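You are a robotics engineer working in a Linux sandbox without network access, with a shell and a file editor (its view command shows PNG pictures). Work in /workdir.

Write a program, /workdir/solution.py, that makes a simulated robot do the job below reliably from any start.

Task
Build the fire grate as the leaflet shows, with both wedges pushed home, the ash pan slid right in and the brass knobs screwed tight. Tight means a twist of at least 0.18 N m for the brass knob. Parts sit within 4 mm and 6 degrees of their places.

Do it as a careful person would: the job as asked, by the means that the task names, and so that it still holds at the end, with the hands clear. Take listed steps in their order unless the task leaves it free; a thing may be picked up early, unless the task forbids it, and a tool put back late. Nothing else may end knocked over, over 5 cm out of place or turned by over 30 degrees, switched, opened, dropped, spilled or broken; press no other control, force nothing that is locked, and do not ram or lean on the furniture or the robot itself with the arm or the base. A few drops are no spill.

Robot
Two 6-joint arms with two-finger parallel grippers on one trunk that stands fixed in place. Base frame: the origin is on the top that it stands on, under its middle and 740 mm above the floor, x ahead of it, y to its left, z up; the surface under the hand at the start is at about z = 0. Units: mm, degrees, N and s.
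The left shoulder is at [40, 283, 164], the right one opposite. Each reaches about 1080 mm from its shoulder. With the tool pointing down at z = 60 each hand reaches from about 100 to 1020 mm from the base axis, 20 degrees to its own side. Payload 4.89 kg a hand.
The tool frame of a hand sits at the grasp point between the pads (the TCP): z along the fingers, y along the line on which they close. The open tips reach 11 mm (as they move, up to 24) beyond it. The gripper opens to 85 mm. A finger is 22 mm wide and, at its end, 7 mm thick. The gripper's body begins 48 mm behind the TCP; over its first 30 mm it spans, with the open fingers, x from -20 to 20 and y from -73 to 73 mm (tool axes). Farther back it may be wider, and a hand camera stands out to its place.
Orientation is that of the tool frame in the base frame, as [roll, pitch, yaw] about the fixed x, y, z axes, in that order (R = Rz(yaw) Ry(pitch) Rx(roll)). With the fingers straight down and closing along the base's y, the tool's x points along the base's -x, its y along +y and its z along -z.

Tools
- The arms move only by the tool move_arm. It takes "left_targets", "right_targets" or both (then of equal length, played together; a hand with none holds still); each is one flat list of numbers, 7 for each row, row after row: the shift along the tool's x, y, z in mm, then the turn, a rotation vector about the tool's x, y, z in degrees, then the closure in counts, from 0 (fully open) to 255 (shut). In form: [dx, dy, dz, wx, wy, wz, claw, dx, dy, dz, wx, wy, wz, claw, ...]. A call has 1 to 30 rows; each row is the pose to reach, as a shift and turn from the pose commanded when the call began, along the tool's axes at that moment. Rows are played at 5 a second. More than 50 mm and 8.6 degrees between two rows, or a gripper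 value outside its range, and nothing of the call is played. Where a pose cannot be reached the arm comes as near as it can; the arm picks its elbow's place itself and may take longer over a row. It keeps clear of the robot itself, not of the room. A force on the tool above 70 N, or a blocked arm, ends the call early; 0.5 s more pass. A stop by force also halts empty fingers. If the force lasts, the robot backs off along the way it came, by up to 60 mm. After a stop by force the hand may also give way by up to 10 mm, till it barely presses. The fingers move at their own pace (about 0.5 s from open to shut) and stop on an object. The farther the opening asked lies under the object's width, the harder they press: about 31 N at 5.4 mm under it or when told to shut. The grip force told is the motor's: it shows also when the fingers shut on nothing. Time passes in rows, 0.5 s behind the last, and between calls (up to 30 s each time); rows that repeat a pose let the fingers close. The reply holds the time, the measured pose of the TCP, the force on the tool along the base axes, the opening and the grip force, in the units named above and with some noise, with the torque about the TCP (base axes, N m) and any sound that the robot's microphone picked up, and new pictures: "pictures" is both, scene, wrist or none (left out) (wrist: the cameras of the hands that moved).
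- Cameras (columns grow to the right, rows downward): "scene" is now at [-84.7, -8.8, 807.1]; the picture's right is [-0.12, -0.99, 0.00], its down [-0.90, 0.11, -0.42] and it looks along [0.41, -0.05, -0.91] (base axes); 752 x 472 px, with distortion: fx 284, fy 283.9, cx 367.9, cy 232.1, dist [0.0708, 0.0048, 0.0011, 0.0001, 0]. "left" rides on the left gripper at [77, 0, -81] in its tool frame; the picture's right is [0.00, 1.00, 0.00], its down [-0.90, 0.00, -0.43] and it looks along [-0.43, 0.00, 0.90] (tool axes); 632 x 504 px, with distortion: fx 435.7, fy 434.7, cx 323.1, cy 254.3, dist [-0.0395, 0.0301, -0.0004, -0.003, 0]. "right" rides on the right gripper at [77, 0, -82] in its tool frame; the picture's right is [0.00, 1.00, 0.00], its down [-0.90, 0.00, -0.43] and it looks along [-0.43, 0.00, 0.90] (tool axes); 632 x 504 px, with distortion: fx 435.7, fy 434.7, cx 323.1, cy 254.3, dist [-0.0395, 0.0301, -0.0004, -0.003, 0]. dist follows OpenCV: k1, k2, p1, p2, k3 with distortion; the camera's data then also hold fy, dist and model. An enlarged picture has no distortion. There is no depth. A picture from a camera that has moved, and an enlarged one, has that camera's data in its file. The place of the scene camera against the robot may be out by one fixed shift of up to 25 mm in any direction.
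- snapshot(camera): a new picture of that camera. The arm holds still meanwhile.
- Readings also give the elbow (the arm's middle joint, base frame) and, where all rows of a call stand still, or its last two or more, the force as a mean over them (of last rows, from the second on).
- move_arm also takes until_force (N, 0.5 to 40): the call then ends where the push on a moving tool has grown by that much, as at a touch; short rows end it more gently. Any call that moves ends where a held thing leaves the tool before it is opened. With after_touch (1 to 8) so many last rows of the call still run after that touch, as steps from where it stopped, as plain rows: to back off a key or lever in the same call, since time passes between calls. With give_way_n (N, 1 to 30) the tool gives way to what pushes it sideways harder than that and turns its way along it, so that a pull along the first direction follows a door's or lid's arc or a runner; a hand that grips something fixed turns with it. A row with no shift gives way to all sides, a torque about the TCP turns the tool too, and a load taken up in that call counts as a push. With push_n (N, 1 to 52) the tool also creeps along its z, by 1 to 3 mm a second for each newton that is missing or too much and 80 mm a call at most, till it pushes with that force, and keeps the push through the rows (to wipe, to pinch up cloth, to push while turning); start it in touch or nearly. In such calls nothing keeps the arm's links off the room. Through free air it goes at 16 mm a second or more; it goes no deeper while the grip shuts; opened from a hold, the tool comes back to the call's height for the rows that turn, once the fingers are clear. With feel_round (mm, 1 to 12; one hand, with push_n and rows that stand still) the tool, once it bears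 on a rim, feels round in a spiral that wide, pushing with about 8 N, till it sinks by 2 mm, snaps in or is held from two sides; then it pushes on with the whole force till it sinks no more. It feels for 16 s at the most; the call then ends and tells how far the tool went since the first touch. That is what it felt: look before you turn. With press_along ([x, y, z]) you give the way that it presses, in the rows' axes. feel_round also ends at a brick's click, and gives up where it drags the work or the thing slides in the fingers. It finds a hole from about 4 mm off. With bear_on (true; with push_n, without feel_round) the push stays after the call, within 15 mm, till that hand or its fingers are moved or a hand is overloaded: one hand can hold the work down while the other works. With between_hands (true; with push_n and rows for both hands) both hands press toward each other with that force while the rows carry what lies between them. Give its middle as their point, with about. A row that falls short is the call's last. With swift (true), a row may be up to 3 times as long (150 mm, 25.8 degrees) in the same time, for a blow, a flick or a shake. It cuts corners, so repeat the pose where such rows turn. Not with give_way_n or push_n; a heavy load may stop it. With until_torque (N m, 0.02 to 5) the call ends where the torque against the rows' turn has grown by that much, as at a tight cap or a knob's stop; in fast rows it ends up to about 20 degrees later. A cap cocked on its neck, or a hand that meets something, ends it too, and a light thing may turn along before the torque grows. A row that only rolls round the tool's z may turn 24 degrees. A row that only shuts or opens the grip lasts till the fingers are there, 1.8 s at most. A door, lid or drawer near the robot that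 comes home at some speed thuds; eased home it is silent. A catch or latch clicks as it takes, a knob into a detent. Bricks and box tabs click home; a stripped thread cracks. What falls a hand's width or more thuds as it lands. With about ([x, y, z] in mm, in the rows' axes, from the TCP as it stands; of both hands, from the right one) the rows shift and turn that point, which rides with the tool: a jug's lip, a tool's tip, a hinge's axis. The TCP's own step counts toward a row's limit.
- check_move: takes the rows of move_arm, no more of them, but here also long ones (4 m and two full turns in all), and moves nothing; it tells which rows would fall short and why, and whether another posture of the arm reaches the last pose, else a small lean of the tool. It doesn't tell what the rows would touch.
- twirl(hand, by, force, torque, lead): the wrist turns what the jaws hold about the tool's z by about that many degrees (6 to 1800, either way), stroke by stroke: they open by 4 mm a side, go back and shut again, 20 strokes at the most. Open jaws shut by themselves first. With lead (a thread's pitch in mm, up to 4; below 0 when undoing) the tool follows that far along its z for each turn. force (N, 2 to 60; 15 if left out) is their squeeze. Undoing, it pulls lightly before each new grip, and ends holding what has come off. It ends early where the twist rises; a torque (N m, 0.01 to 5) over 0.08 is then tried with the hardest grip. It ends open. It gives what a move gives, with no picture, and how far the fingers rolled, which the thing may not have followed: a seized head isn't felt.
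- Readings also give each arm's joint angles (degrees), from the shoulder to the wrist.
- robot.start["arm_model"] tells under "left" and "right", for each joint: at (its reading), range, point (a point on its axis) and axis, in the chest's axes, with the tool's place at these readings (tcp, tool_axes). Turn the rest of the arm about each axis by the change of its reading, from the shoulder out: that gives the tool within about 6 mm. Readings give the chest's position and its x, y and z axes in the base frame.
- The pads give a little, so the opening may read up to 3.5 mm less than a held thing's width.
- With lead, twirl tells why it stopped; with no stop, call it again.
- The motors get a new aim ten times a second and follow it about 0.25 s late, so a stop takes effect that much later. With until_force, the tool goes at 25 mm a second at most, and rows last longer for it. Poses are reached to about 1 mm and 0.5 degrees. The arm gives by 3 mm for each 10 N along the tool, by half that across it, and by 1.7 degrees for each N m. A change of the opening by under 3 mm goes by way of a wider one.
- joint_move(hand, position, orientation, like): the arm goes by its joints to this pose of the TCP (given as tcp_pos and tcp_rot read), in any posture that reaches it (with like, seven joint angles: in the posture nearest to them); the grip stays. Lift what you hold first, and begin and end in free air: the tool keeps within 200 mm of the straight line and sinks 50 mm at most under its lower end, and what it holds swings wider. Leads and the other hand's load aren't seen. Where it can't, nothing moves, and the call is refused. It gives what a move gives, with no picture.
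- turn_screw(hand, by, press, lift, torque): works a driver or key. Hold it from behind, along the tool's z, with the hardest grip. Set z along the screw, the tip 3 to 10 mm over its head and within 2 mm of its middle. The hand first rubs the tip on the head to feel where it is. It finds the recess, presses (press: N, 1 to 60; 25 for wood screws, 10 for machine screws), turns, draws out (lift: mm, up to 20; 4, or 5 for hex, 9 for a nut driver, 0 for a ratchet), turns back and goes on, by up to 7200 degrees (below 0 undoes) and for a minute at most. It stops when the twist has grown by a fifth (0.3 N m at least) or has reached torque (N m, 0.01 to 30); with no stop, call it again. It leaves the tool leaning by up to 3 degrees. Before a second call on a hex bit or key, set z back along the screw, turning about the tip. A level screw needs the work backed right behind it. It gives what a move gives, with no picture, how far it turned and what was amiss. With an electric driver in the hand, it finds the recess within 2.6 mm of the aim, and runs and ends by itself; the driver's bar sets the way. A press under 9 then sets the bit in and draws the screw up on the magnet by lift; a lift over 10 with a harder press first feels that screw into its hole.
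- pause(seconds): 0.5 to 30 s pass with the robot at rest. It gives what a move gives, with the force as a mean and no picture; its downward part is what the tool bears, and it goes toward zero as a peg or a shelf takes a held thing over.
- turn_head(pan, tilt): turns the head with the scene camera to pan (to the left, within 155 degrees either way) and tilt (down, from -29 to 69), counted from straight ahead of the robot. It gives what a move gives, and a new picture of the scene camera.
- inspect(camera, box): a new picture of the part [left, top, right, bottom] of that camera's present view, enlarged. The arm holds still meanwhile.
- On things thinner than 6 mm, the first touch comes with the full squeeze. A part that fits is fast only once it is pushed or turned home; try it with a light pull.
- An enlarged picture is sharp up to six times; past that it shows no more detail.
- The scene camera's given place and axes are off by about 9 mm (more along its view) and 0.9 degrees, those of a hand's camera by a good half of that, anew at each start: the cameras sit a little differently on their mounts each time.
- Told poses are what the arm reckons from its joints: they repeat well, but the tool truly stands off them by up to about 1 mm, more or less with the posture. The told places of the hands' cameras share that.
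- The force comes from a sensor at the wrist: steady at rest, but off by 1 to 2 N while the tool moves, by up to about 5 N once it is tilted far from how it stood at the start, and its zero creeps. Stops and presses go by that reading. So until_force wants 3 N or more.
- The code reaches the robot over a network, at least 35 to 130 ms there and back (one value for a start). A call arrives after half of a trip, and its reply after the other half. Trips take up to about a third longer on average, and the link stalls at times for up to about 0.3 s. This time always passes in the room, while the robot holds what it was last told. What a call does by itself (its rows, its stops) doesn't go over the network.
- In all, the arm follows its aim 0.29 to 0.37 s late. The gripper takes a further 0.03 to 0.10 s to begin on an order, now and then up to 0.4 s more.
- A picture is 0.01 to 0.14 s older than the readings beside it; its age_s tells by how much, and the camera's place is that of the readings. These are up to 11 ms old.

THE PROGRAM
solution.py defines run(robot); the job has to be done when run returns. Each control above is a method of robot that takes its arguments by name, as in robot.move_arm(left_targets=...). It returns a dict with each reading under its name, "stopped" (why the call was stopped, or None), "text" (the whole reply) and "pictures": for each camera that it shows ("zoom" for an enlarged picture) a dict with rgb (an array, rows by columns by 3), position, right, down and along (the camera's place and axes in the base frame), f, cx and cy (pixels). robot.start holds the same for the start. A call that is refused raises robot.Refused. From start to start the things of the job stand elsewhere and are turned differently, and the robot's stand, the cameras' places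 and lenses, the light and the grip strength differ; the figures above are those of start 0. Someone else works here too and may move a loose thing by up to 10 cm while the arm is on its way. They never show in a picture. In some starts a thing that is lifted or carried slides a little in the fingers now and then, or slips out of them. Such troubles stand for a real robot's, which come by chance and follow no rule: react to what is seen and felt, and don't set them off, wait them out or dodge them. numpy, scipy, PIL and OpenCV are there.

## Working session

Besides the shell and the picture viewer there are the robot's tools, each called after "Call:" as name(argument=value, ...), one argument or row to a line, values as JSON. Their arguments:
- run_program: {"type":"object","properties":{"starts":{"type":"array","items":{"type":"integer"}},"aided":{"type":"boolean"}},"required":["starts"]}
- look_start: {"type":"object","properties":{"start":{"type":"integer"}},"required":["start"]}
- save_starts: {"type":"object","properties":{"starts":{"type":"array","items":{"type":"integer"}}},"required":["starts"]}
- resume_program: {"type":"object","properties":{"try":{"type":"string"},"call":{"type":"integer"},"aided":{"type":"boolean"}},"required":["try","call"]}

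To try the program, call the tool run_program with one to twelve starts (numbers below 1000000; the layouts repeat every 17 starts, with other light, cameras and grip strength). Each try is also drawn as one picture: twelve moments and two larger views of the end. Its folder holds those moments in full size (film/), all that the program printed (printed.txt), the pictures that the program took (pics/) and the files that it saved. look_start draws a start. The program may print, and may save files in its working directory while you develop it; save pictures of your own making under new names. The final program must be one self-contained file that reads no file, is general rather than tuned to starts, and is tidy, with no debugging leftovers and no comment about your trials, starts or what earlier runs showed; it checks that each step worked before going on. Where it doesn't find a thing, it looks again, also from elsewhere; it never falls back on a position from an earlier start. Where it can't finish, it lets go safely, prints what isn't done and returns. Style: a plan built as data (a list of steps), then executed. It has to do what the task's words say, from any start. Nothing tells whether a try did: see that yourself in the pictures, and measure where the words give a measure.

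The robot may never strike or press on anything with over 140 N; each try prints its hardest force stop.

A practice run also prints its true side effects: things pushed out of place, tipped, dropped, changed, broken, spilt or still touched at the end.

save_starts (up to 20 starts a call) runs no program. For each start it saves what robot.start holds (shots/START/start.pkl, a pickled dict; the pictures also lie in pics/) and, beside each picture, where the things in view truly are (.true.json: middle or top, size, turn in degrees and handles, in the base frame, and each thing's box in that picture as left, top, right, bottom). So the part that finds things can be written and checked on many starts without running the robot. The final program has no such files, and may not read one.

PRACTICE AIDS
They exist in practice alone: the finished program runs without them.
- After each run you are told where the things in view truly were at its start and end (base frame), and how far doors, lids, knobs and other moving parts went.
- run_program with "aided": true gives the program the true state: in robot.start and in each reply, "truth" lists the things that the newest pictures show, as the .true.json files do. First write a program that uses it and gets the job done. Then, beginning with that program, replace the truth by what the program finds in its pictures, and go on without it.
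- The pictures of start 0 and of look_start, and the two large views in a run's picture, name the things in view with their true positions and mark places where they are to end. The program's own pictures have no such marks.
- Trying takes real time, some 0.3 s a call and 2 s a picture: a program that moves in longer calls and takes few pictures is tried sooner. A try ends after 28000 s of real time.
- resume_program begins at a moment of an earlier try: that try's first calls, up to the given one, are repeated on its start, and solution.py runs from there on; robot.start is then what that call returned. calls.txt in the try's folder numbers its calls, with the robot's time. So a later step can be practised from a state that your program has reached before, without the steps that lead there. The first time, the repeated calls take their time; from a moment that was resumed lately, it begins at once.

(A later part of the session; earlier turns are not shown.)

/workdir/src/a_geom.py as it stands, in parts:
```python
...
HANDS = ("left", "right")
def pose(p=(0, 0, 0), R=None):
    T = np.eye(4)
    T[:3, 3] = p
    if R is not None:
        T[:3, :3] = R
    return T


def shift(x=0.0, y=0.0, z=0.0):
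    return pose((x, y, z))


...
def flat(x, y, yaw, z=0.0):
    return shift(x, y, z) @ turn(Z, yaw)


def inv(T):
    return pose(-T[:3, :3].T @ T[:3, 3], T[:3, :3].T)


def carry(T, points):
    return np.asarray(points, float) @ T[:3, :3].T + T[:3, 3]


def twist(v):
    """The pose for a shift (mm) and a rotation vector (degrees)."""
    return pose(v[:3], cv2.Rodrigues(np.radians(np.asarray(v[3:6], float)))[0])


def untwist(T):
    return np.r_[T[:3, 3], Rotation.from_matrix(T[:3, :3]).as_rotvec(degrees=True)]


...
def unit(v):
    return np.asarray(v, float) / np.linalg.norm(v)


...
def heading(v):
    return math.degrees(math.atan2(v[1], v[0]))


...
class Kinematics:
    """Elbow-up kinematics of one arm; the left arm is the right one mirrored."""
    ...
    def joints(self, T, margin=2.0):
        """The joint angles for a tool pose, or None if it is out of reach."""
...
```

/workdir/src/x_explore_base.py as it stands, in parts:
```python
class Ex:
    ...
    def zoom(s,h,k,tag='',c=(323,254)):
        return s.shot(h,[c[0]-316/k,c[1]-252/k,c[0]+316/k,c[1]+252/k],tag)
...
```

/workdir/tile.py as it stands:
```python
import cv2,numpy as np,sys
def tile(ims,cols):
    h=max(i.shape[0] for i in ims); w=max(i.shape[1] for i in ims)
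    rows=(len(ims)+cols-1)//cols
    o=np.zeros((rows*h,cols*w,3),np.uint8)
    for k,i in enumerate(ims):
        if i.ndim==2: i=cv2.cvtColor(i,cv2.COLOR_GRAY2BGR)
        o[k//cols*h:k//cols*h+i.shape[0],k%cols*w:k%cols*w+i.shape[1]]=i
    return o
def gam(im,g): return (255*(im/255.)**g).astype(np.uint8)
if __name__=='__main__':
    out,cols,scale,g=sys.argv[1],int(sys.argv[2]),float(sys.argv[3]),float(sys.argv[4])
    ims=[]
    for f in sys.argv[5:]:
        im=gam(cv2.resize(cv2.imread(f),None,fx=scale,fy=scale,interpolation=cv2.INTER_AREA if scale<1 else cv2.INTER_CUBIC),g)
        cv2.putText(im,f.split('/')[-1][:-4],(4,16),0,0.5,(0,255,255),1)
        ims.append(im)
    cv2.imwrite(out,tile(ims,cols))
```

View /workdir/v/a.png

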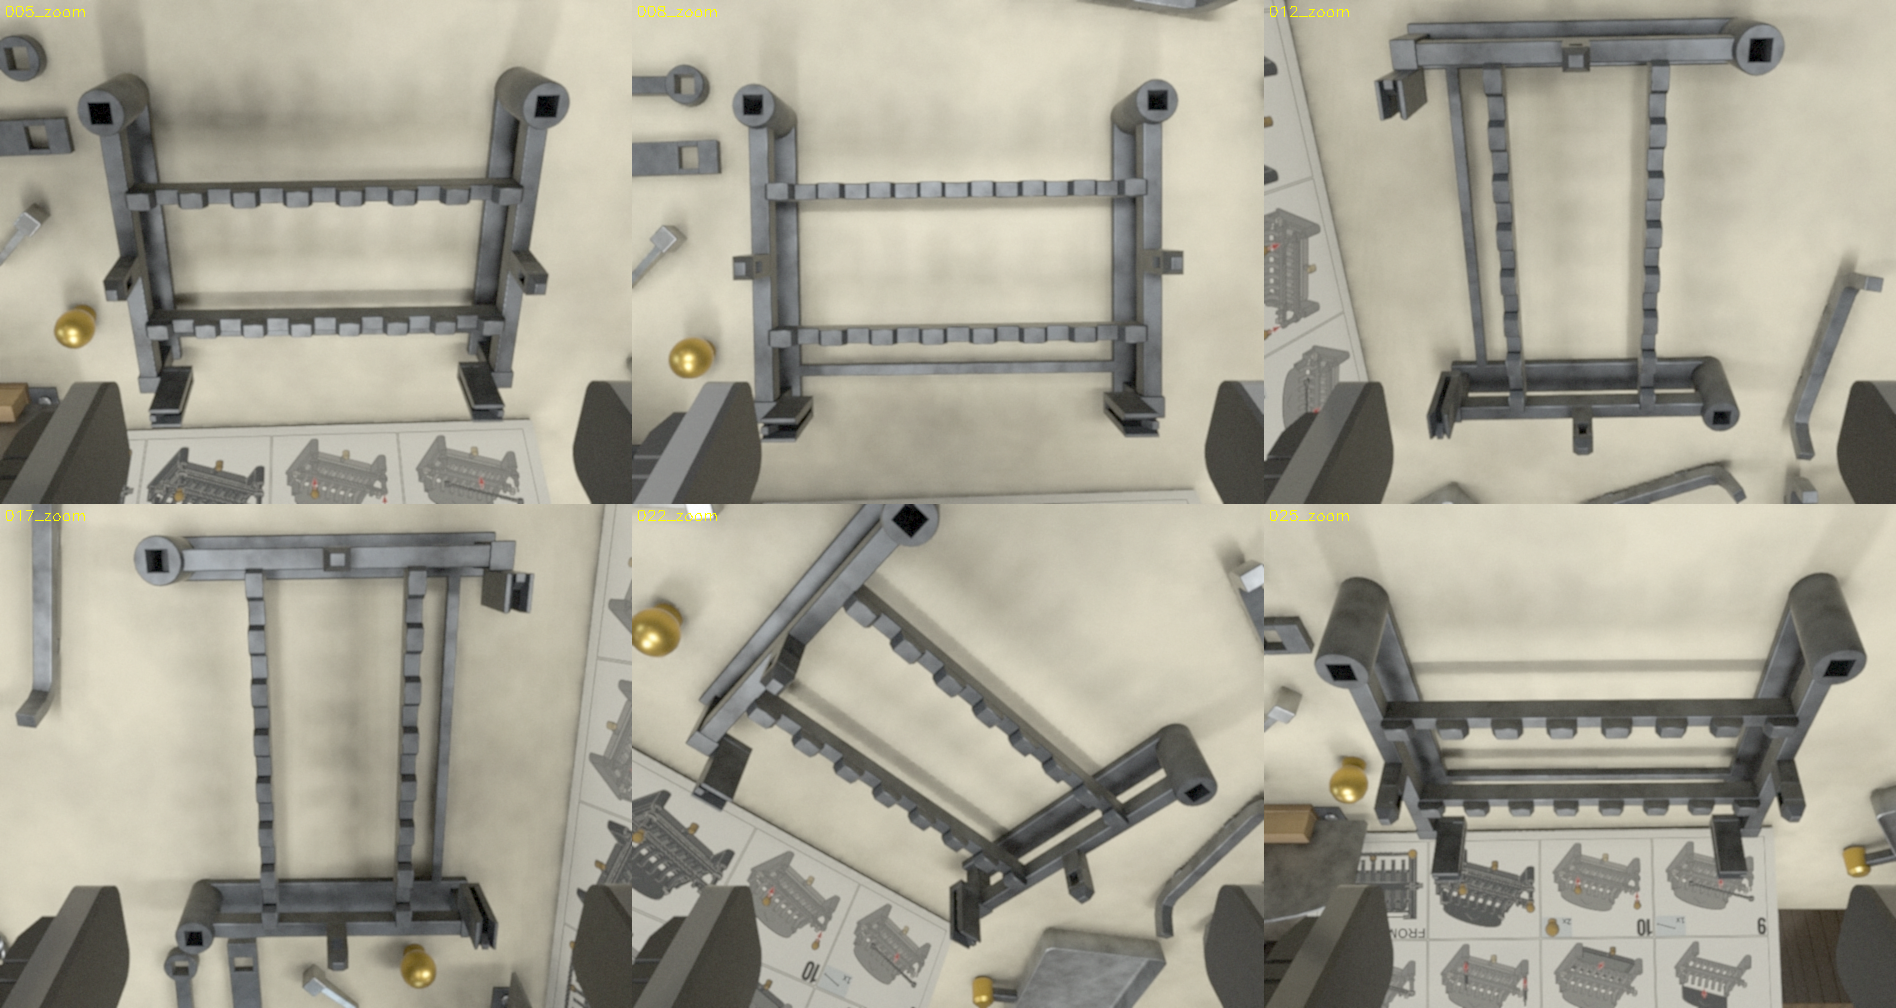

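View /workdir/v/b.png

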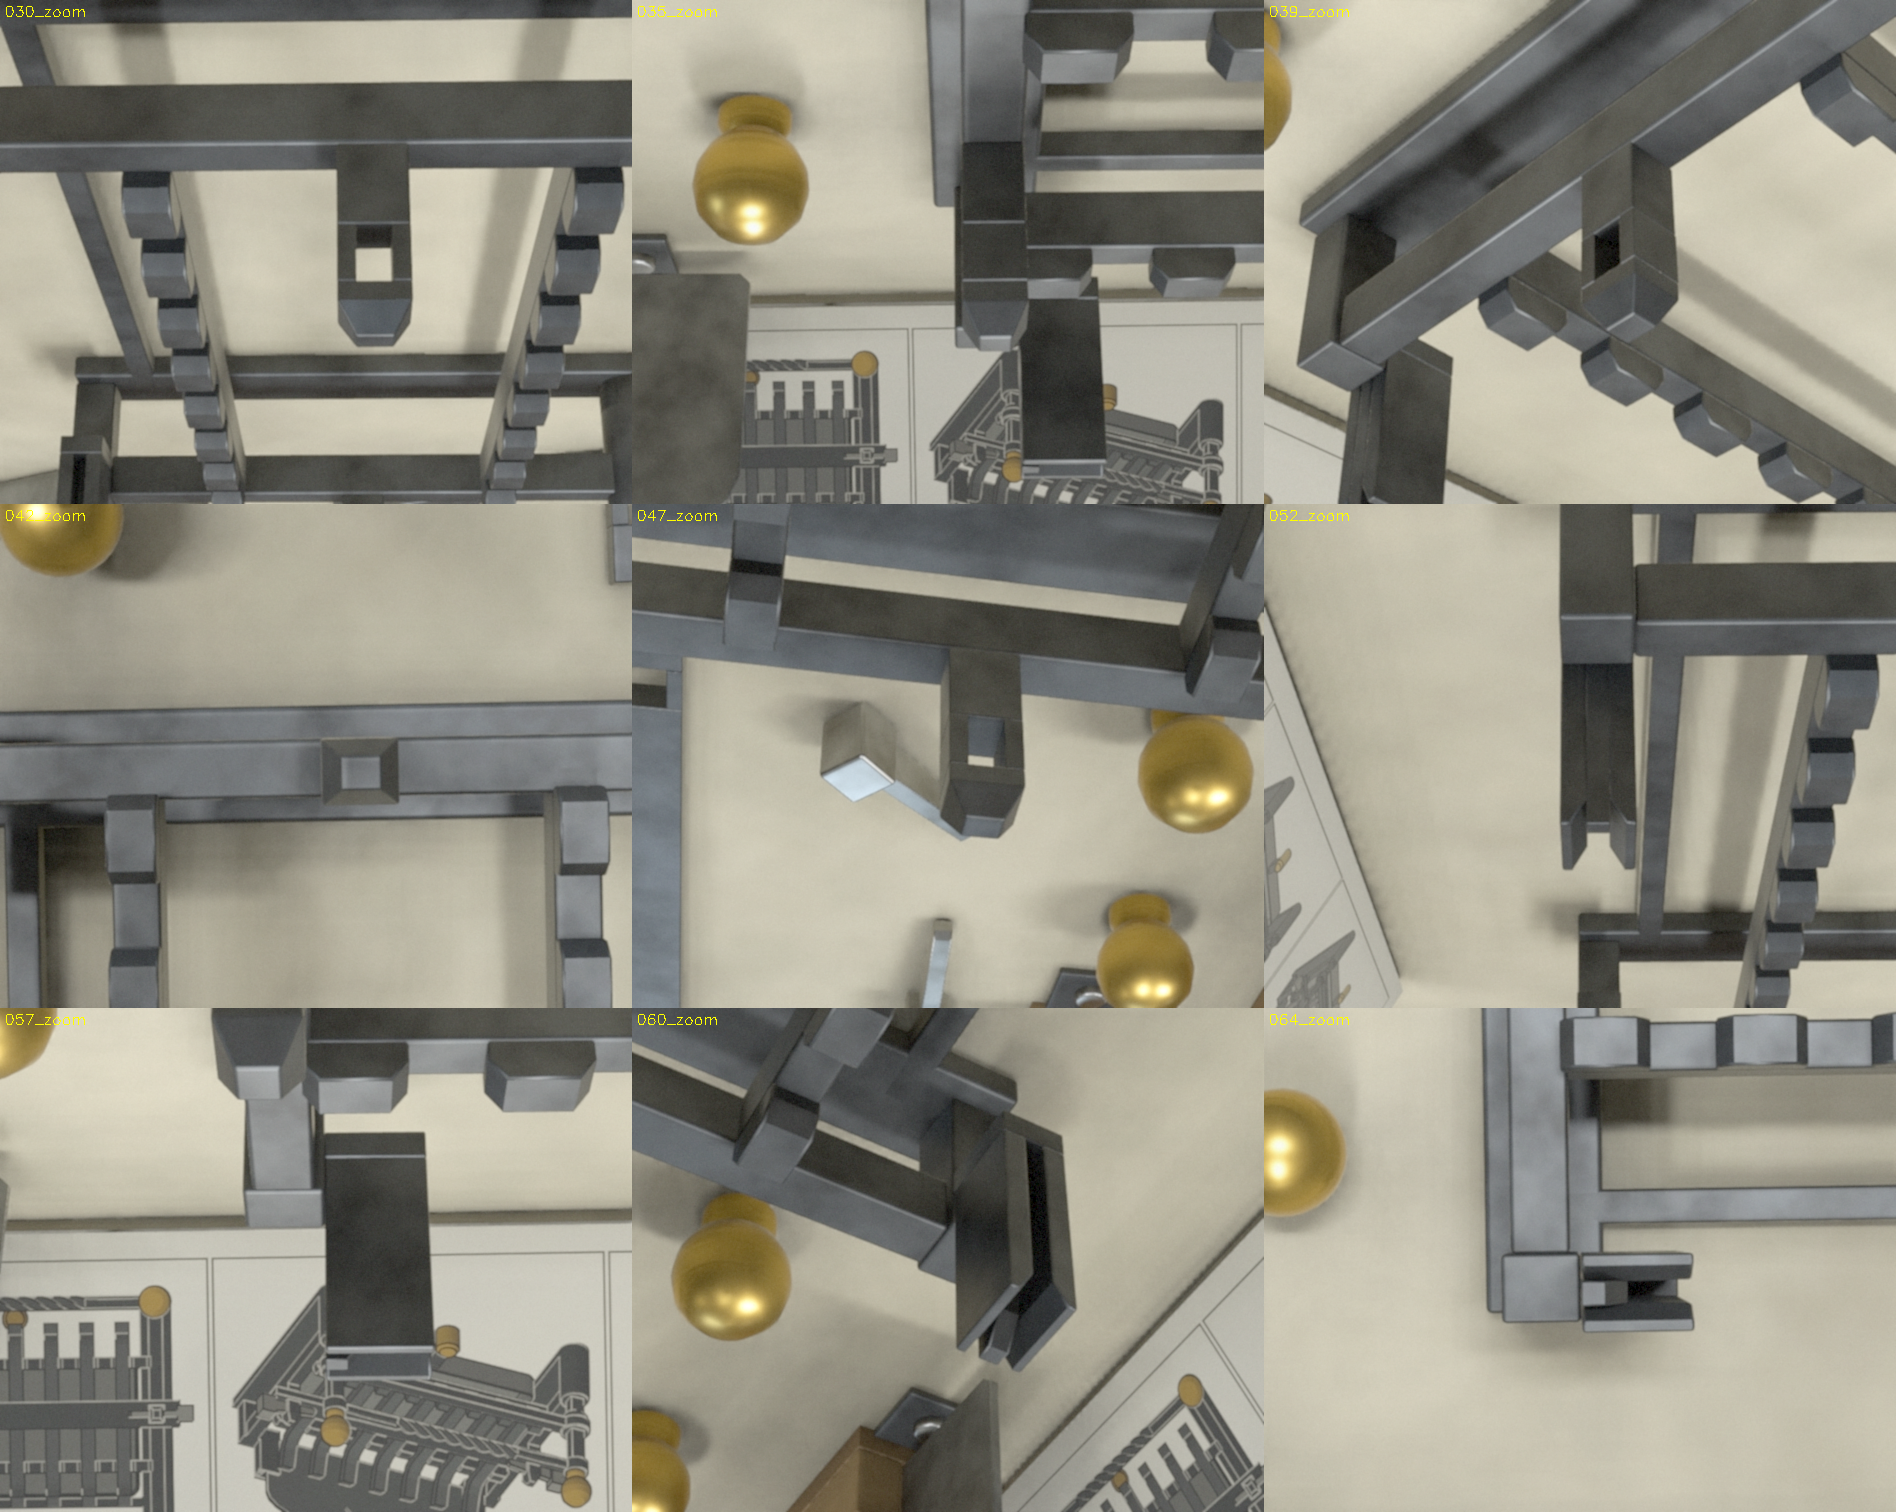

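```bash
cd /workdir; R=runs/003_start12; Z=($(ls $R/pics/*zoom.png)); python3 tile.py v/a.png 4 0.75 0.6 ${Z[@]:15:12}; python3 tile.py v/b.png 4 0.75 0.6 ${Z[@]:27:16}
```

```text
(no output)
```

View /workdir/v/a.png

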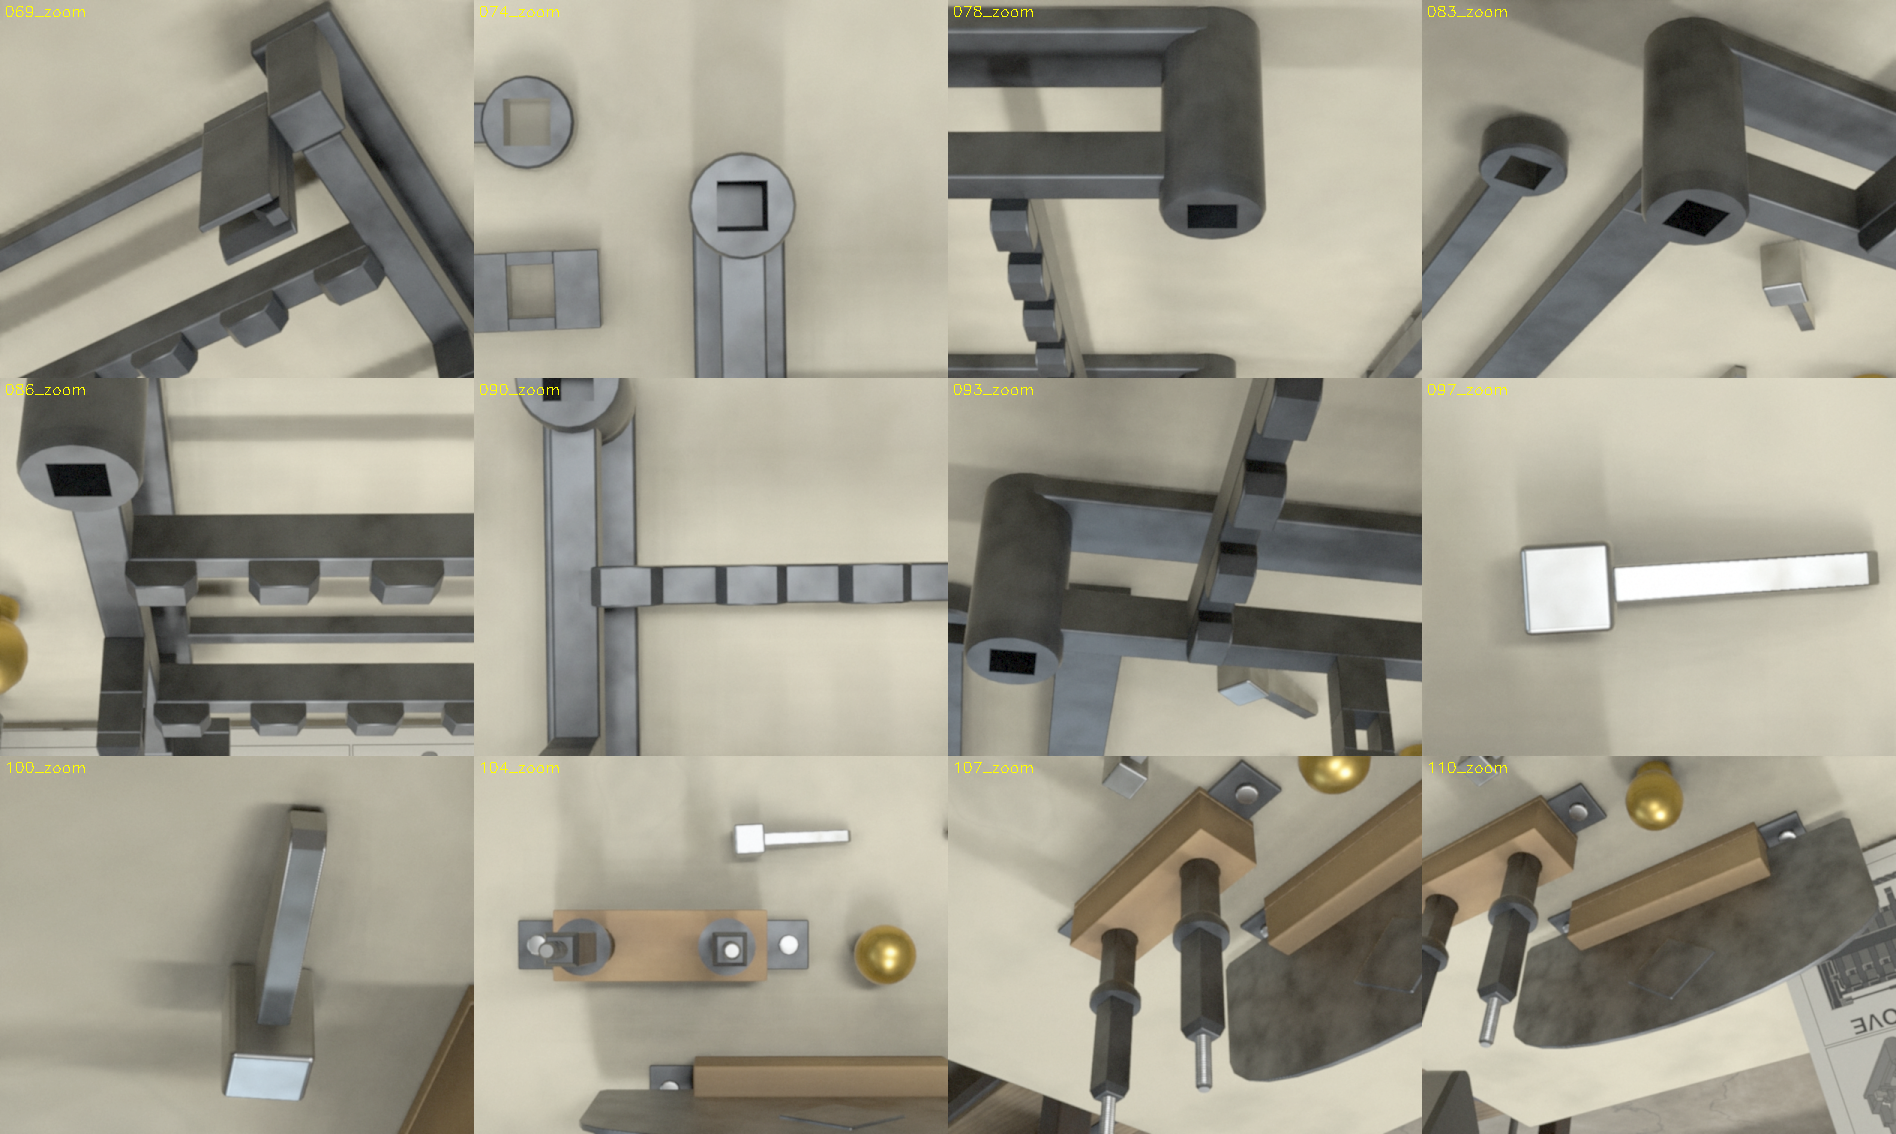

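View /workdir/v/b.png

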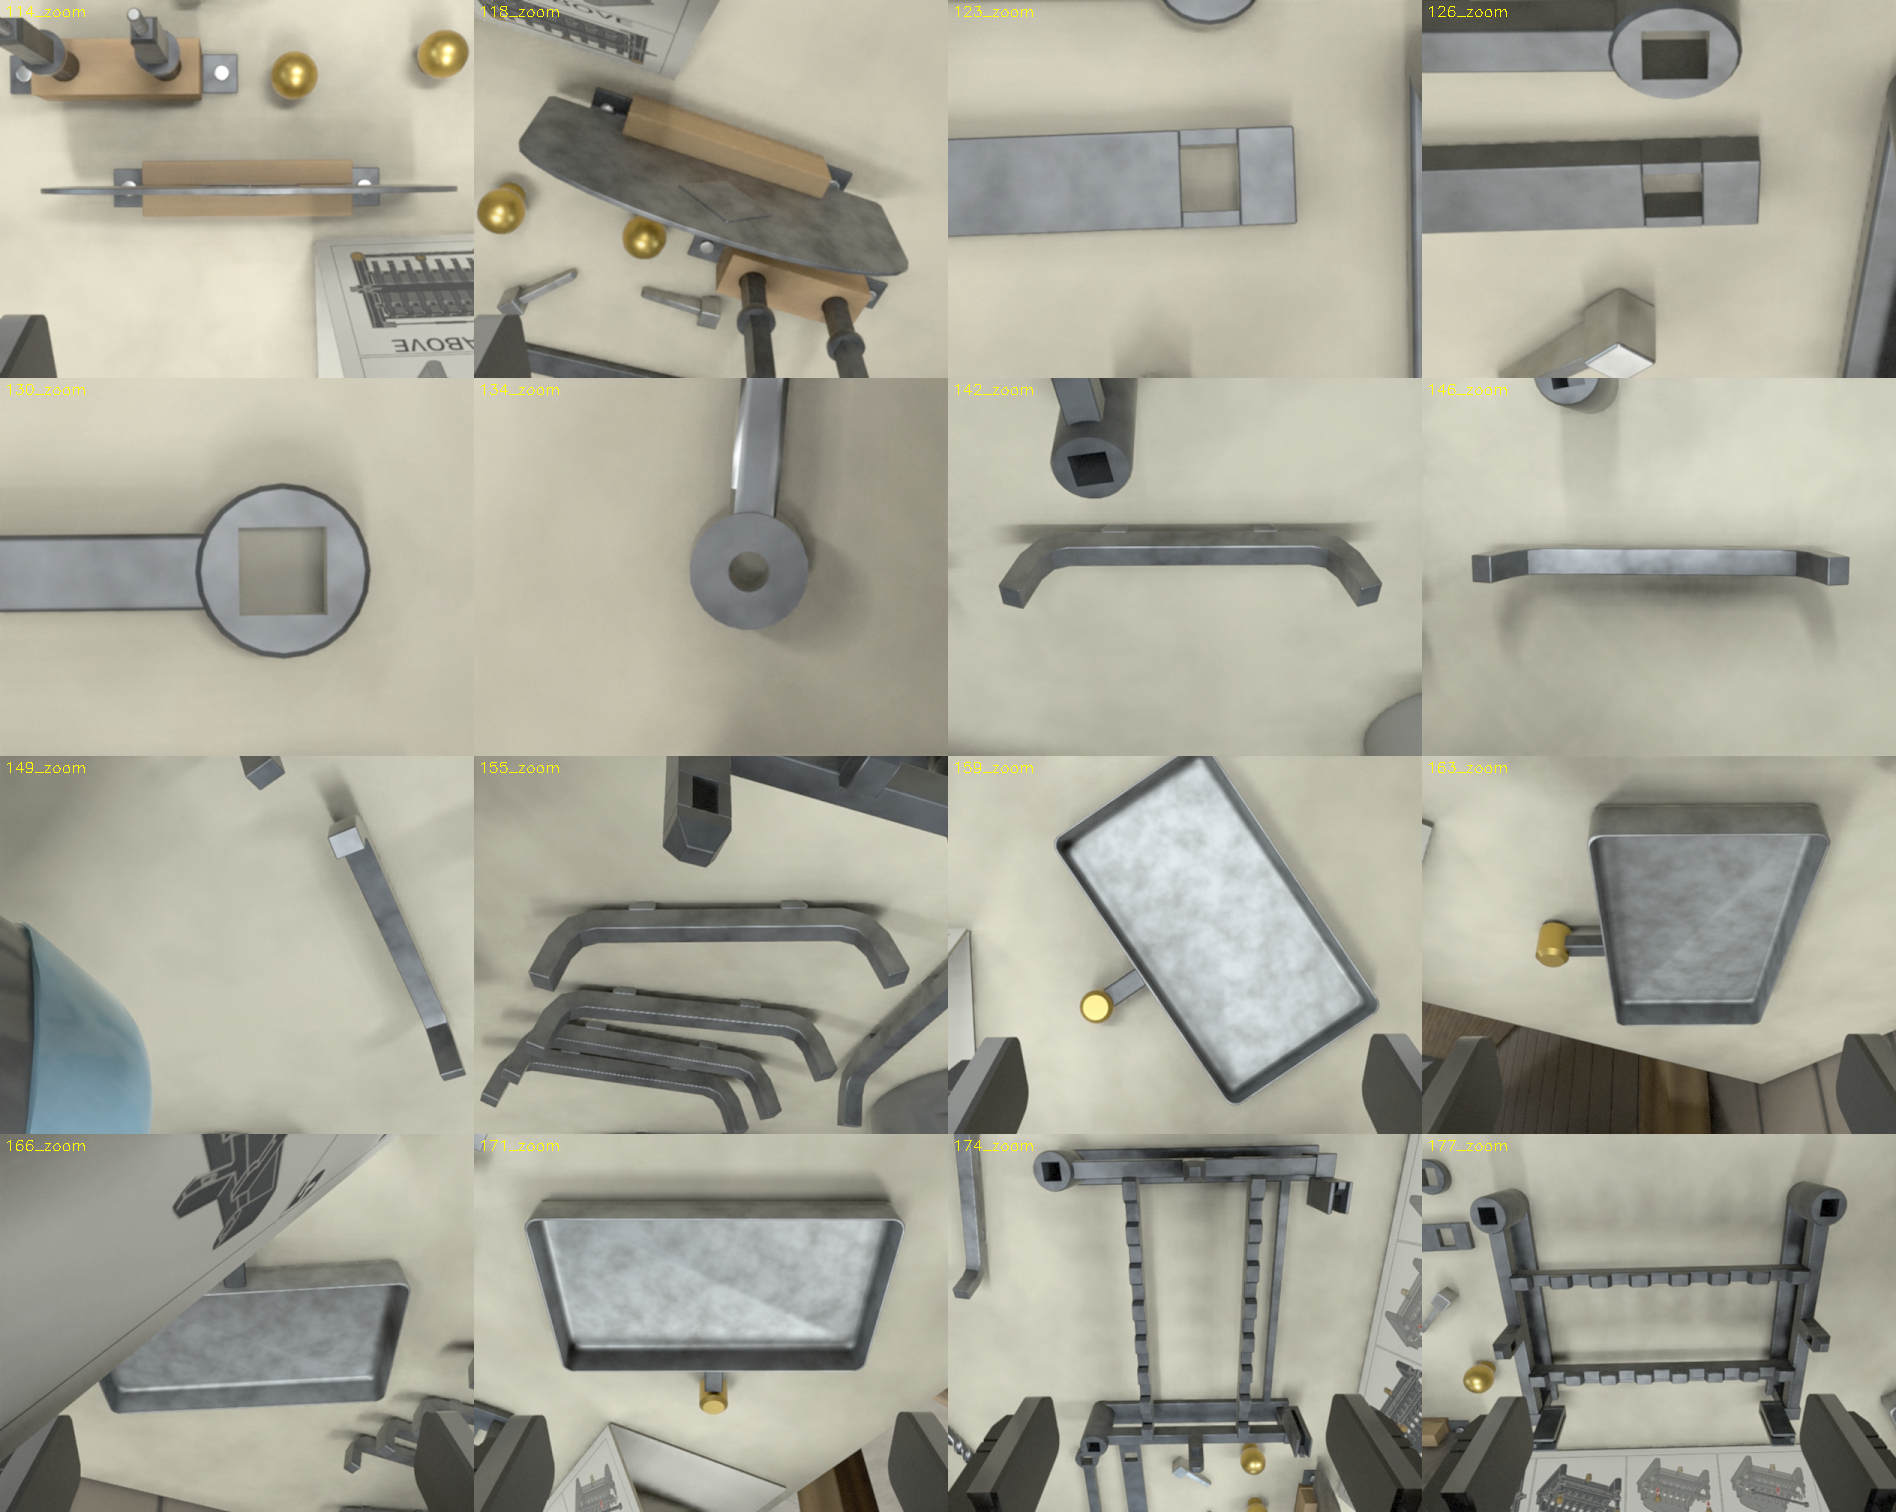

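```bash
cd /workdir; cat > ba.py <<'E'
import pickle,sys,itertools
exec(open('src/a_geom.py').read())
L=pickle.load(open('runs/003_start12/log.pkl','rb'))
def cam(p):
    R=np.c_[p['right'],p['down'],p['along']]; u,_,v=np.linalg.svd(R); return pose(p['position'],u@v)
V=[l for l in L if not l['zoom']]
sift=cv2.SIFT_create(1500,contrastThreshold=0.02)
for v in V:
    p=v['pic']; g=cv2.cvtColor(p['rgb'],cv2.COLOR_RGB2GRAY); m=np.full(g.shape,255,np.uint8); m[340:,:175]=0; m[340:,470:]=0
    k,d=sift.detectAndCompute(g,m); K=np.array([[p['f'],0,p['cx']],[0,p['fy'],p['cy']],[0,0,1]])
    v['n']=cv2.undistortPoints(np.array([x.pt for x in k])[:,None]-0.25,K,p['dist'])[:,0]; v['d']=d; v['C']=cam(p)
pairs=[]
bf=cv2.BFMatcher()
def epi(Ca,Cb,na,nb):
    ra=np.c_[na,np.ones(len(na))]@Ca[:3,:3].T; rb=np.c_[nb,np.ones(len(nb))]@Cb[:3,:3].T
    t=Cb[:3,3]-Ca[:3,3]
    la=np.cross(t,rb)@Ca[:3,:3]; lb=np.cross(t,ra)@Cb[:3,:3]
    return 435*np.sum(np.cross(t,rb)*ra,1)/np.sqrt((la[:,:2]**2).sum(1)+(lb[:,:2]**2).sum(1))
for i,j in itertools.combinations(range(len(V)),2):
    a,b=V[i],V[j]
    if np.linalg.norm(a['C'][:3,3]-b['C'][:3,3])<30: continue
    ms=[m for m,n in bf.knnMatch(a['d'],b['d'],k=2) if m.distance<0.7*n.distance]
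    if len(ms)<10: continue
    na=a['n'][[m.queryIdx for m in ms]]; nb=b['n'][[m.trainIdx for m in ms]]
    ok=np.abs(epi(a['C'],b['C'],na,nb))<12
    if ok.sum()>=10: pairs.append((i,j,na[ok][:60],nb[ok][:60]))
print(len(V),len(pairs))
def cams(x,per):
    return [v['C']@twist(x[:6] if v['cam']=='left' else x[6:12])@(twist(x[12+6*i:18+6*i]) if per else np.eye(4)) for i,v in enumerate(V)]
def res(x,per=False):
    C=cams(x,per)
    r=[epi(C[i],C[j],a,b) for i,j,a,b in pairs]
    if per: r.append(x[12:]*np.tile([.5,.5,.5,3,3,3],len(V)))
    return np.concatenate(r)
s=least_squares(res,np.zeros(12),loss='soft_l1',f_scale=0.5)
s=least_squares(res,s.x,loss='cauchy',f_scale=0.4)
print(s.x.round(2),np.median(np.abs(s.fun)),len(s.fun))
C=cams(s.x,False)
print([ (i,j,round(float(np.median(epi(C[i],C[j],a,b))),2)) for i,j,a,b in pairs if len(a)>50][:70])
pickle.dump(s.x,open('mount12.pkl','wb'))
for h in HANDS: 
    M=np.array([untwist(inv(v['tcp'])@v['C']) for v in V if v['cam']==h]); print(h,np.median(M,0).round(2),M.std(0).round(2))
z=[l for l in L if l['zoom']][0]['pic']; print({k:v for k,v in z.items() if k!='rgb'})
E
time python3 ba.py; sed -n 1,40p runs/003_start12/calls.txt | tr '\n' ';'
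```

```text
45 273
[-5.7   0.39 -0.94  0.16  0.15  0.75 -6.57 -0.31  4.19  0.31 -0.04  0.07] 0.44738065098527424 9253
[(0, 1, 0.16), (0, 2, -0.07), (0, 3, -0.25), (0, 4, 0.01), (0, 5, 0.05), (0, 7, -0.16), (0, 8, 0.43), (0, 12, 0.02), (0, 13, 0.25), (0, 19, -0.06), (0, 30, 0.24), (0, 43, -0.29), (1, 2, -0.37), (1, 3, -0.08), (1, 43, 0.33), (2, 3, -0.37), (2, 4, -0.16), (2, 8, 0.19), (2, 9, 0.19), (2, 12, -0.09), (2, 13, 0.08), (2, 14, -0.2), (2, 43, 0.31), (3, 12, -0.22), (3, 13, -0.26), (3, 42, -1.18), (3, 43, -1.04), (4, 5, 0.52), (4, 7, 0.02), (4, 8, 0.45), (4, 9, -0.53), (4, 12, -0.04), (4, 13, 0.29), (4, 14, -0.26), (4, 19, 0.29), (4, 26, 0.18), (4, 30, 0.31), (4, 43, 0.71), (5, 7, 0.17), (5, 8, 0.89), (5, 12, 0.53), (5, 19, 0.16), (5, 30, 0.69), (5, 43, 0.07), (6, 11, 0.11), (6, 17, 0.03), (7, 8, 0.44), (7, 12, -0.13), (7, 13, 0.05), (7, 19, 0.12), (7, 30, 0.35), (8, 9, 0.16), (8, 12, 0.3), (8, 13, 0.72), (8, 19, 0.64), (8, 30, 0.18), (8, 43, 0.58), (9, 13, -0.31), (9, 26, -0.25), (10, 13, 0.25), (10, 21, -0.05), (10, 23, 0.12), (11, 26, -0.0), (12, 13, 0.33), (12, 19, 0.21), (12, 26, 0.15), (12, 30, 0.28), (12, 43, 0.07), (13, 19, 0.03), (13, 30, 0.51)]
left [ 77.06  -0.09 -80.95 -20.03 -19.97  88.38] [0.24 0.23 0.2  0.06 0.04 0.03]
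right [ 77.2   -0.83 -80.75 -19.99 -19.99  88.38] [0.63 0.82 0.35 0.04 0.03 0.03]
{'position': array([205.4,  31.3, 389.4]), 'right': array([2.e-04, 1.e+00, 4.e-04]), 'down': array([ 9.041e-01, -4.000e-04,  4.275e-01]), 'along': array([ 4.275e-01,  3.000e-04, -9.041e-01]), 'f': 599.8, 'cx': 314.9, 'cy': 252.3, 'age_s': 0.031}
1 4.0 s move_arm;2 7.0 s move_arm;3 7.1 s snapshot;4 7.2 s inspect;5 9.1 s move_arm;6 9.2 s snapshot;7 9.3 s inspect;8 13.5 s move_arm;9 13.6 s snapshot;10 13.7 s inspect;11 18.6 s move_arm;12 21.3 s move_arm;13 21.4 s snapshot;14 21.5 s inspect;15 26.3 s move_arm;16 27.7 s move_arm;17 27.8 s snapshot;18 27.9 s inspect;19 30.6 s move_arm;20 30.7 s snapshot;21 30.8 s inspect;22 35.6 s move_arm;23 37.4 s move_arm;24 37.5 s snapshot;25 37.6 s inspect;26 42.4 s move_arm;27 44.4 s move_arm;28 44.5 s snapshot;29 44.6 s inspect;30 47.8 s move_arm;31 47.9 s snapshot;32 47.9 s inspect;33 51.7 s move_arm;34 51.8 s snapshot;35 51.9 s inspect;36 56.7 s move_arm;37 59.2 s move_arm;38 59.3 s snapshot;39 59.4 s inspect;40 64.3 s move_arm;
real	0m13.565s
user	0m20.076s
sys	0m0.585s
```

```bash
cd /workdir; cat >> ba.py <<'E'
M0=twist([77,0,-81,-20,-20,88.38])
for v in V:
    k=Kinematics(v['cam'],(60,420 if v['cam']=='left' else -420,164))
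    print(v['cam'][0],k.joints(v['tcp']).round(),v['tcp'][:3,3].round(),(v['C'][:3,3]-(v['tcp']@M0)[:3,3]).round(1))
for v in V: v['C0']=v['C'].copy(); v['C'][:3,3]=v['tcp'][:3,3]+(v['C']@inv(M0))[:3,:3]@M0[:3,3]
s=least_squares(res,s.x,loss='cauchy',f_scale=0.4)
print(s.x.round(2),np.median(np.abs(s.fun)),len(s.fun))
E
python3 ba.py | tail -46
```

```text
r [48. -1. 96. 95. 90. 48.] [282.  32. 308.] [-0.4 -0.9 -0.3]
r [34. 17. 73. 70. 77. 32.] [392.  32. 319.] [-0.3 -1.4 -0.4]
r [ 34.  -4.  99.  95.  90. -56.] [367. -52. 308.] [-0.6 -1.1 -0.2]
r [ 44.  10.  86.  99.  86. 135.] [367.  93. 314.] [-0.7 -0.8 -0.2]
r [ 39. -23. 123. 114.  89.  -5.] [262. -74. 277.] [-0.8 -1.  -0. ]
r [ 75.  -3. 118. 123. 119.  73.] [162.  32. 230.] [-0.6 -0.8 -0.1]
r [ -21.  -23.  137.   98.   53. -116.] [ 376. -244.  180.] [-0.8 -1.2 -0.3]
r [ 64. -14. 142. 148. 125.  58.] [223. -92. 180.] [-1.  -1.2 -0.3]
r [ 13. -42. 144. 123.  77. -30.] [ 291. -176.  215.] [-0.8 -1.1 -0.1]
r [ 42.   8.  94.  85. 108. -46.] [375. -60. 254.] [-0.8 -0.5 -0.3]
r [ 50.  17.  89.  90. 109. 133.] [354.  24. 215.] [-0.3 -0.9 -0.1]
r [ -10.   -8.  126.  112.   56. -102.] [ 462. -217.  187.] [-0.7 -1.2 -0.2]
r [ 49.  -8. 136. 152. 115.  43.] [320. -75. 187.] [-0.9 -1.1 -0.4]
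r [ 46.  14.  93. 102. 109. 106.] [409.  16. 219.] [-0.5 -0.9 -0.2]
r [21. 19. 79. 75. 81. 19.] [494. -75. 249.] [-0.3 -0.9 -0.2]
r [  16.   11.   93.   98.   83. -134.] [ 529. -113.  235.] [-0.7 -0.9 -0.3]
r [ 27.  -2. 106.  82.  79.  25.] [307. -92. 234.] [-0.2 -1.3 -0.4]
r [ -25.  -47.  145.   82.   59. -120.] [ 275. -234.  172.] [-0.8 -1.2 -0.1]
r [ 66.  11. 102.  95. 113. 130.] [210.  21. 184.] [-0.7 -1.   0. ]
r [ 71.  -9. 135. 139. 123.  67.] [184. -50. 173.] [-0.8 -1.  -0.2]
r [29.  7. 97. 82. 78. 26.] [357. -50. 233.] [-0.2 -1.   0. ]
r [ 58.  24.  83.  84. 109. 142.] [303.  79. 184.] [-0.8 -0.8 -0.1]
r [  2.   0. 107.  83.  89.   2.] [ 425. -273.  214.] [-0.2 -0.9 -0.3]
r [ 39.   6. 113. 104. 115. 123.] [ 369. -128.  155.] [-0.9 -0.8 -0.2]
r [-2.  4. 93. 73. 91. -2.] [ 477. -307.  274.] [-0.3 -0.8 -0.3]
r [ 31. -16. 126. 114. 115.  80.] [ 360. -203.  227.] [-0.8 -1.   0. ]
r [ 27. -14. 129. 129. 110.  54.] [ 398. -194.  212.] [-0.6 -1.2 -0.3]
r [ 2. 15. 83. 74. 89.  2.] [ 546. -260.  259.] [-0.1 -0.5 -0.3]
r [  6.  10.  92.  98.  91. 166.] [ 582. -236.  248.] [-0.9 -1.   0.1]
r [ 19.  -3. 110.  84.  82.  17.] [ 338. -151.  208.] [-0.2 -1.  -0. ]
r [ 57. -30. 147. 131. 110.  55.] [ 174. -150.  161.] [-0.7 -0.8 -0.2]
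r [ 21.  -9. 116.  84.  82.  20.] [ 285. -151.  209.] [-0.4 -0.8 -0.3]
r [ 72. -12. 119.  96. 101. -47.] [ 80. -68. 213.] [-0.7 -1.  -0.4]
r [ 72. -12. 119.  96. 101. -47.] [ 80. -68. 213.] [-0.7 -1.  -0.4]
l [  26.   -3.  113.   91.   84. -163.] [315. 114. 196.] [ 0.2  0.5 -0.1]
l [  55.  -28.  130.  111.  105. -135.] [184. 115. 242.] [ 0.1 -0.1 -0.2]
l [ -11.  -52.  134.   72.   81. -136.] [202. 272. 225.] [ 0.2  0.2 -0. ]
l [ 34.  10. 104.  89. 106. 149.] [374. 130. 172.] [ 0.4 -0.1 -0.2]
l [-6. 18. 84. 77. 93. -6.] [578. 353. 228.] [ 0.3 -0.1 -0.2]
l [ 17. -13. 140. 147. 113.  47.] [418. 267. 165.] [ 0.2  0.1 -0.2]
l [ 11.  22.  86.  95. 105. 132.] [611. 242. 189.] [ 0.3 -0.1 -0.1]
l [-31. -12. 124. 113.  75. -86.] [486. 445. 200.] [-0.1 -0.1  0.2]
l [ 30.  -7. 110. 103.  90. -60.] [366.  91. 253.] [ 0.3 -0.  -0.1]
l [ 41.  -5. 109. 103.  90.  41.] [308.  31. 254.] [ 0.1  0.2 -0.6]
l [ -4. -23. 135. 110.  60. -95.] [368. 186. 194.] [ 0.   0.5 -0.2]
[-4.77  0.62 -1.87  0.18  0.13  0.67 -6.62 -0.07  3.92  0.29 -0.03  0.08] 0.40993502274639504 9253
```

```bash
cd /workdir; cat > meas.py <<'E'
import pickle,sys,itertools,glob
exec(open('src/a_geom.py').read())
np.set_printoptions(suppress=True,precision=1,linewidth=170)
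L=pickle.load(open('runs/003_start12/log.pkl','rb'))
names=[int(f.split('/')[-1][:3]) for f in sorted(glob.glob('runs/003_start12/pics/*zoom.png'))]
M0=twist([77,0,-81,-20,-20,88.38])
corr={'left':[-4.77,0.62,-1.87,0.18,0.13,0.67],'right':[-6.62,-0.07,3.92,0.29,-0.03,0.08]}
ZV=dict(zip(names,[l for l in L if l['zoom']]))
for v in L:
    p=v['pic']; R=np.c_[p['right'],p['down'],p['along']]; u,_,w=np.linalg.svd(R); R=u@w
    v['T']=pose(v['tcp'][:3,3],R@M0[:3,:3].T); v['C']=v['T']@M0@twist(corr[v['cam']])
def ray(n,u,w):
    v=ZV[n];p=v['pic']; return v['C'][:3,3],unit(v['C'][:3,:3]@[(u-p['cx'])/p['f'],(w-p['cy'])/p['f'],1])
def tri(*o):
    A=np.zeros((3,3));b=np.zeros(3)
    for n,u,w in o:
        c,d=ray(n,u,w); P=np.eye(3)-np.outer(d,d); A+=P; b+=P@c
    return np.linalg.solve(A,b)
def on(F,n,ax,val,*pts,o=(0,0),s=1):
    out=[]
    for u,w in pts:
        c,d=ray(n,(u-o[0])/s,(w-o[1])/s); c=carry(inv(F),c); d=F[:3,:3].T@d
        out.append(c+d*(val-c[ax])/d[ax])
    return np.array(out).round(1).tolist()
if __name__=='__main__':
    a=tri((5,99,112),(8,753-632,105),(12,1761-1264,50),(17,194,939-504),(25,1340-1264,672-504))
    b=tri((5,547,106),(8,1158-632,100),(12,1721-1264,417),(17,156,561-504),(25,1840-1264,668-504))
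    c=tri((42,361,773-504),(30,374,339),(35,995-632,343))
    print(a,b,c,np.linalg.norm(a-b),heading(a-b))
    F=flat(c[0],c[1],heading(a-b))@shift(-122); print(F[:3,3],carry(inv(F),[a,b,c]))
    print('lug',on(F,30,0,128,(356,225),(392,225),(356,282),(392,282),(336,146),(409,144),(339,299),(411,299)))
    print('rail',on(F,30,0,127,(200,84),(200,145)), on(F,42,2,48,(100,745-504),(100,797-504)),on(F,42,2,6,(300,707-504),(300,820-504)))
    print('lugtop',on(F,42,2,c[2],(341,757-504),(381,789-504)),on(F,42,2,c[2]-7,(321,739-504),(398,803-504)))
    o=(1264,1008)
    print('slot top',on(F,64,2,87,(1584,1254),(1692,1254),(1692,1266),(1692,1320),(1692,1331),o=o),on(F,64,2,80,(1584,1282),(1604,1282),(1628,1305),(1692,1278),(1692,1302),o=o))
    print('rear post',on(F,64,2,48,(1503,1253),(1578,1321),o=o),on(F,64,2,6,(1487,1311),(1601,1187),(1700,1220),o=o))
    print('teeth',on(F,64,2,54,(1574,1017),(1637,1066),(1733,1015),(1796,1063),o=o),on(F,64,2,50,(1562,1040),(1650,1040),(1717,1040),(1808,1040),o=o))
    print('slot front',on(F,57,1,86,(325,1134),(425,1133),(325,1157),(326,1349),(433,1346),(246,1191),(321,1190),o=(0,1008)))
    print('slot side',on(F,52,0,111,(1562,850),(1574,850),(1586,803),(1610,803),(1624,850),(1635,850),(1598,825),o=(1264,504)),on(F,52,0,129,(1561,617),(1633,617),(1700,565),(1700,620),o=(1264,504)))
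    print('bearer',on(F,86,1,-46,(300,514),(300,560),(250,562),(250,573),(260,590),(310,590),(319,573),(127,562),(135,515),o=(0,378),s=.75))
    print('sock',on(F,74,2,a[2],(691,205),(795,205),(717,181),(768,231),o=(474,0),s=.75))
E
python3 meas.py
```

```text
[276.8 -92.   56.5] [273.7 152.1  56. ] [373.5 -90.3  87. ] 244.11020003309866 -89.25395536599687
[371.9  31.7   0. ] [[ 122.4  -96.7   56.5]
 [-121.7  -96.7   56. ]
 [ 122.     0.    87. ]]
lug [[128.0, 2.7, 65.8], [128.0, -4.0, 65.8], [128.0, 2.8, 77.5], [128.0, -3.8, 77.5], [128.0, 6.4, 48.8], [128.0, -7.7, 48.5], [128.0, 6.0, 80.9], [128.0, -7.2, 81.0]]
rail [[127.0, 33.2, 34.0], [127.0, 32.7, 47.7]] [[127.6, 51.9, 48.0], [117.0, 52.1, 48.0]] [[135.3, 11.6, 6.0], [109.3, 12.1, 6.0]]
lugtop [[124.8, 3.7, 87.0], [119.0, -3.3, 87.0]] [[128.0, 7.1, 80.0], [116.2, -6.6, 80.0]]
slot top [[113.8, 86.3, 87.0], [95.0, 86.6, 87.0], [95.0, 88.7, 87.0], [95.1, 98.1, 87.0], [95.2, 100.0, 87.0]] [[113.8, 91.4, 80.0], [110.2, 91.5, 80.0], [106.0, 95.6, 80.0], [94.5, 91.0, 80.0], [94.6, 95.3, 80.0]]
rear post [[129.8, 86.2, 48.0], [115.0, 100.0, 48.0]] [[135.8, 99.7, 6.0], [109.4, 71.9, 6.0], [87.0, 79.7, 6.0]]
teeth [[114.9, 40.3, 54.0], [102.7, 50.0, 54.0], [83.8, 40.4, 54.0], [71.7, 49.9, 54.0]] [[117.4, 44.2, 50.0], [99.9, 44.5, 50.0], [86.7, 44.7, 50.0], [68.6, 45.0, 50.0]]
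slot front [[113.8, 86.0, 35.5], [94.1, 86.0, 35.4], [113.8, 86.0, 40.9], [113.7, 86.0, 82.9], [94.3, 86.0, 82.4], [129.1, 86.0, 48.7], [114.6, 86.0, 48.6]]
slot side [[111.0, 99.1, 85.6], [111.0, 96.9, 85.7], [111.0, 94.8, 76.1], [111.0, 90.4, 76.1], [111.0, 87.9, 85.7], [111.0, 86.0, 85.7], [111.0, 92.6, 80.6]] [[129.0, 99.1, 47.2], [129.0, 86.0, 47.4], [129.0, 73.3, 35.7], [129.0, 73.8, 48.1]]
bearer [[72.9, -46.0, 33.1], [73.2, -46.0, 47.0], [85.9, -46.0, 47.6], [85.9, -46.0, 50.8], [83.4, -46.0, 55.7], [70.9, -46.0, 55.7], [68.5, -46.0, 50.8], [117.2, -46.0, 47.5], [115.9, -46.0, 33.3]]
sock [[134.6, -97.2, 56.5], [109.0, -96.8, 56.5], [128.1, -103.0, 56.5], [115.8, -90.5, 56.5]]
```

```bash
cd /workdir; R=runs/003_start12/pics; python3 tile.py v/a.png 2 1.5 0.6 $R/155_zoom.png $R/107_zoom.png $R/118_zoom.png $R/163_zoom.png
```

```text
(no output)
```

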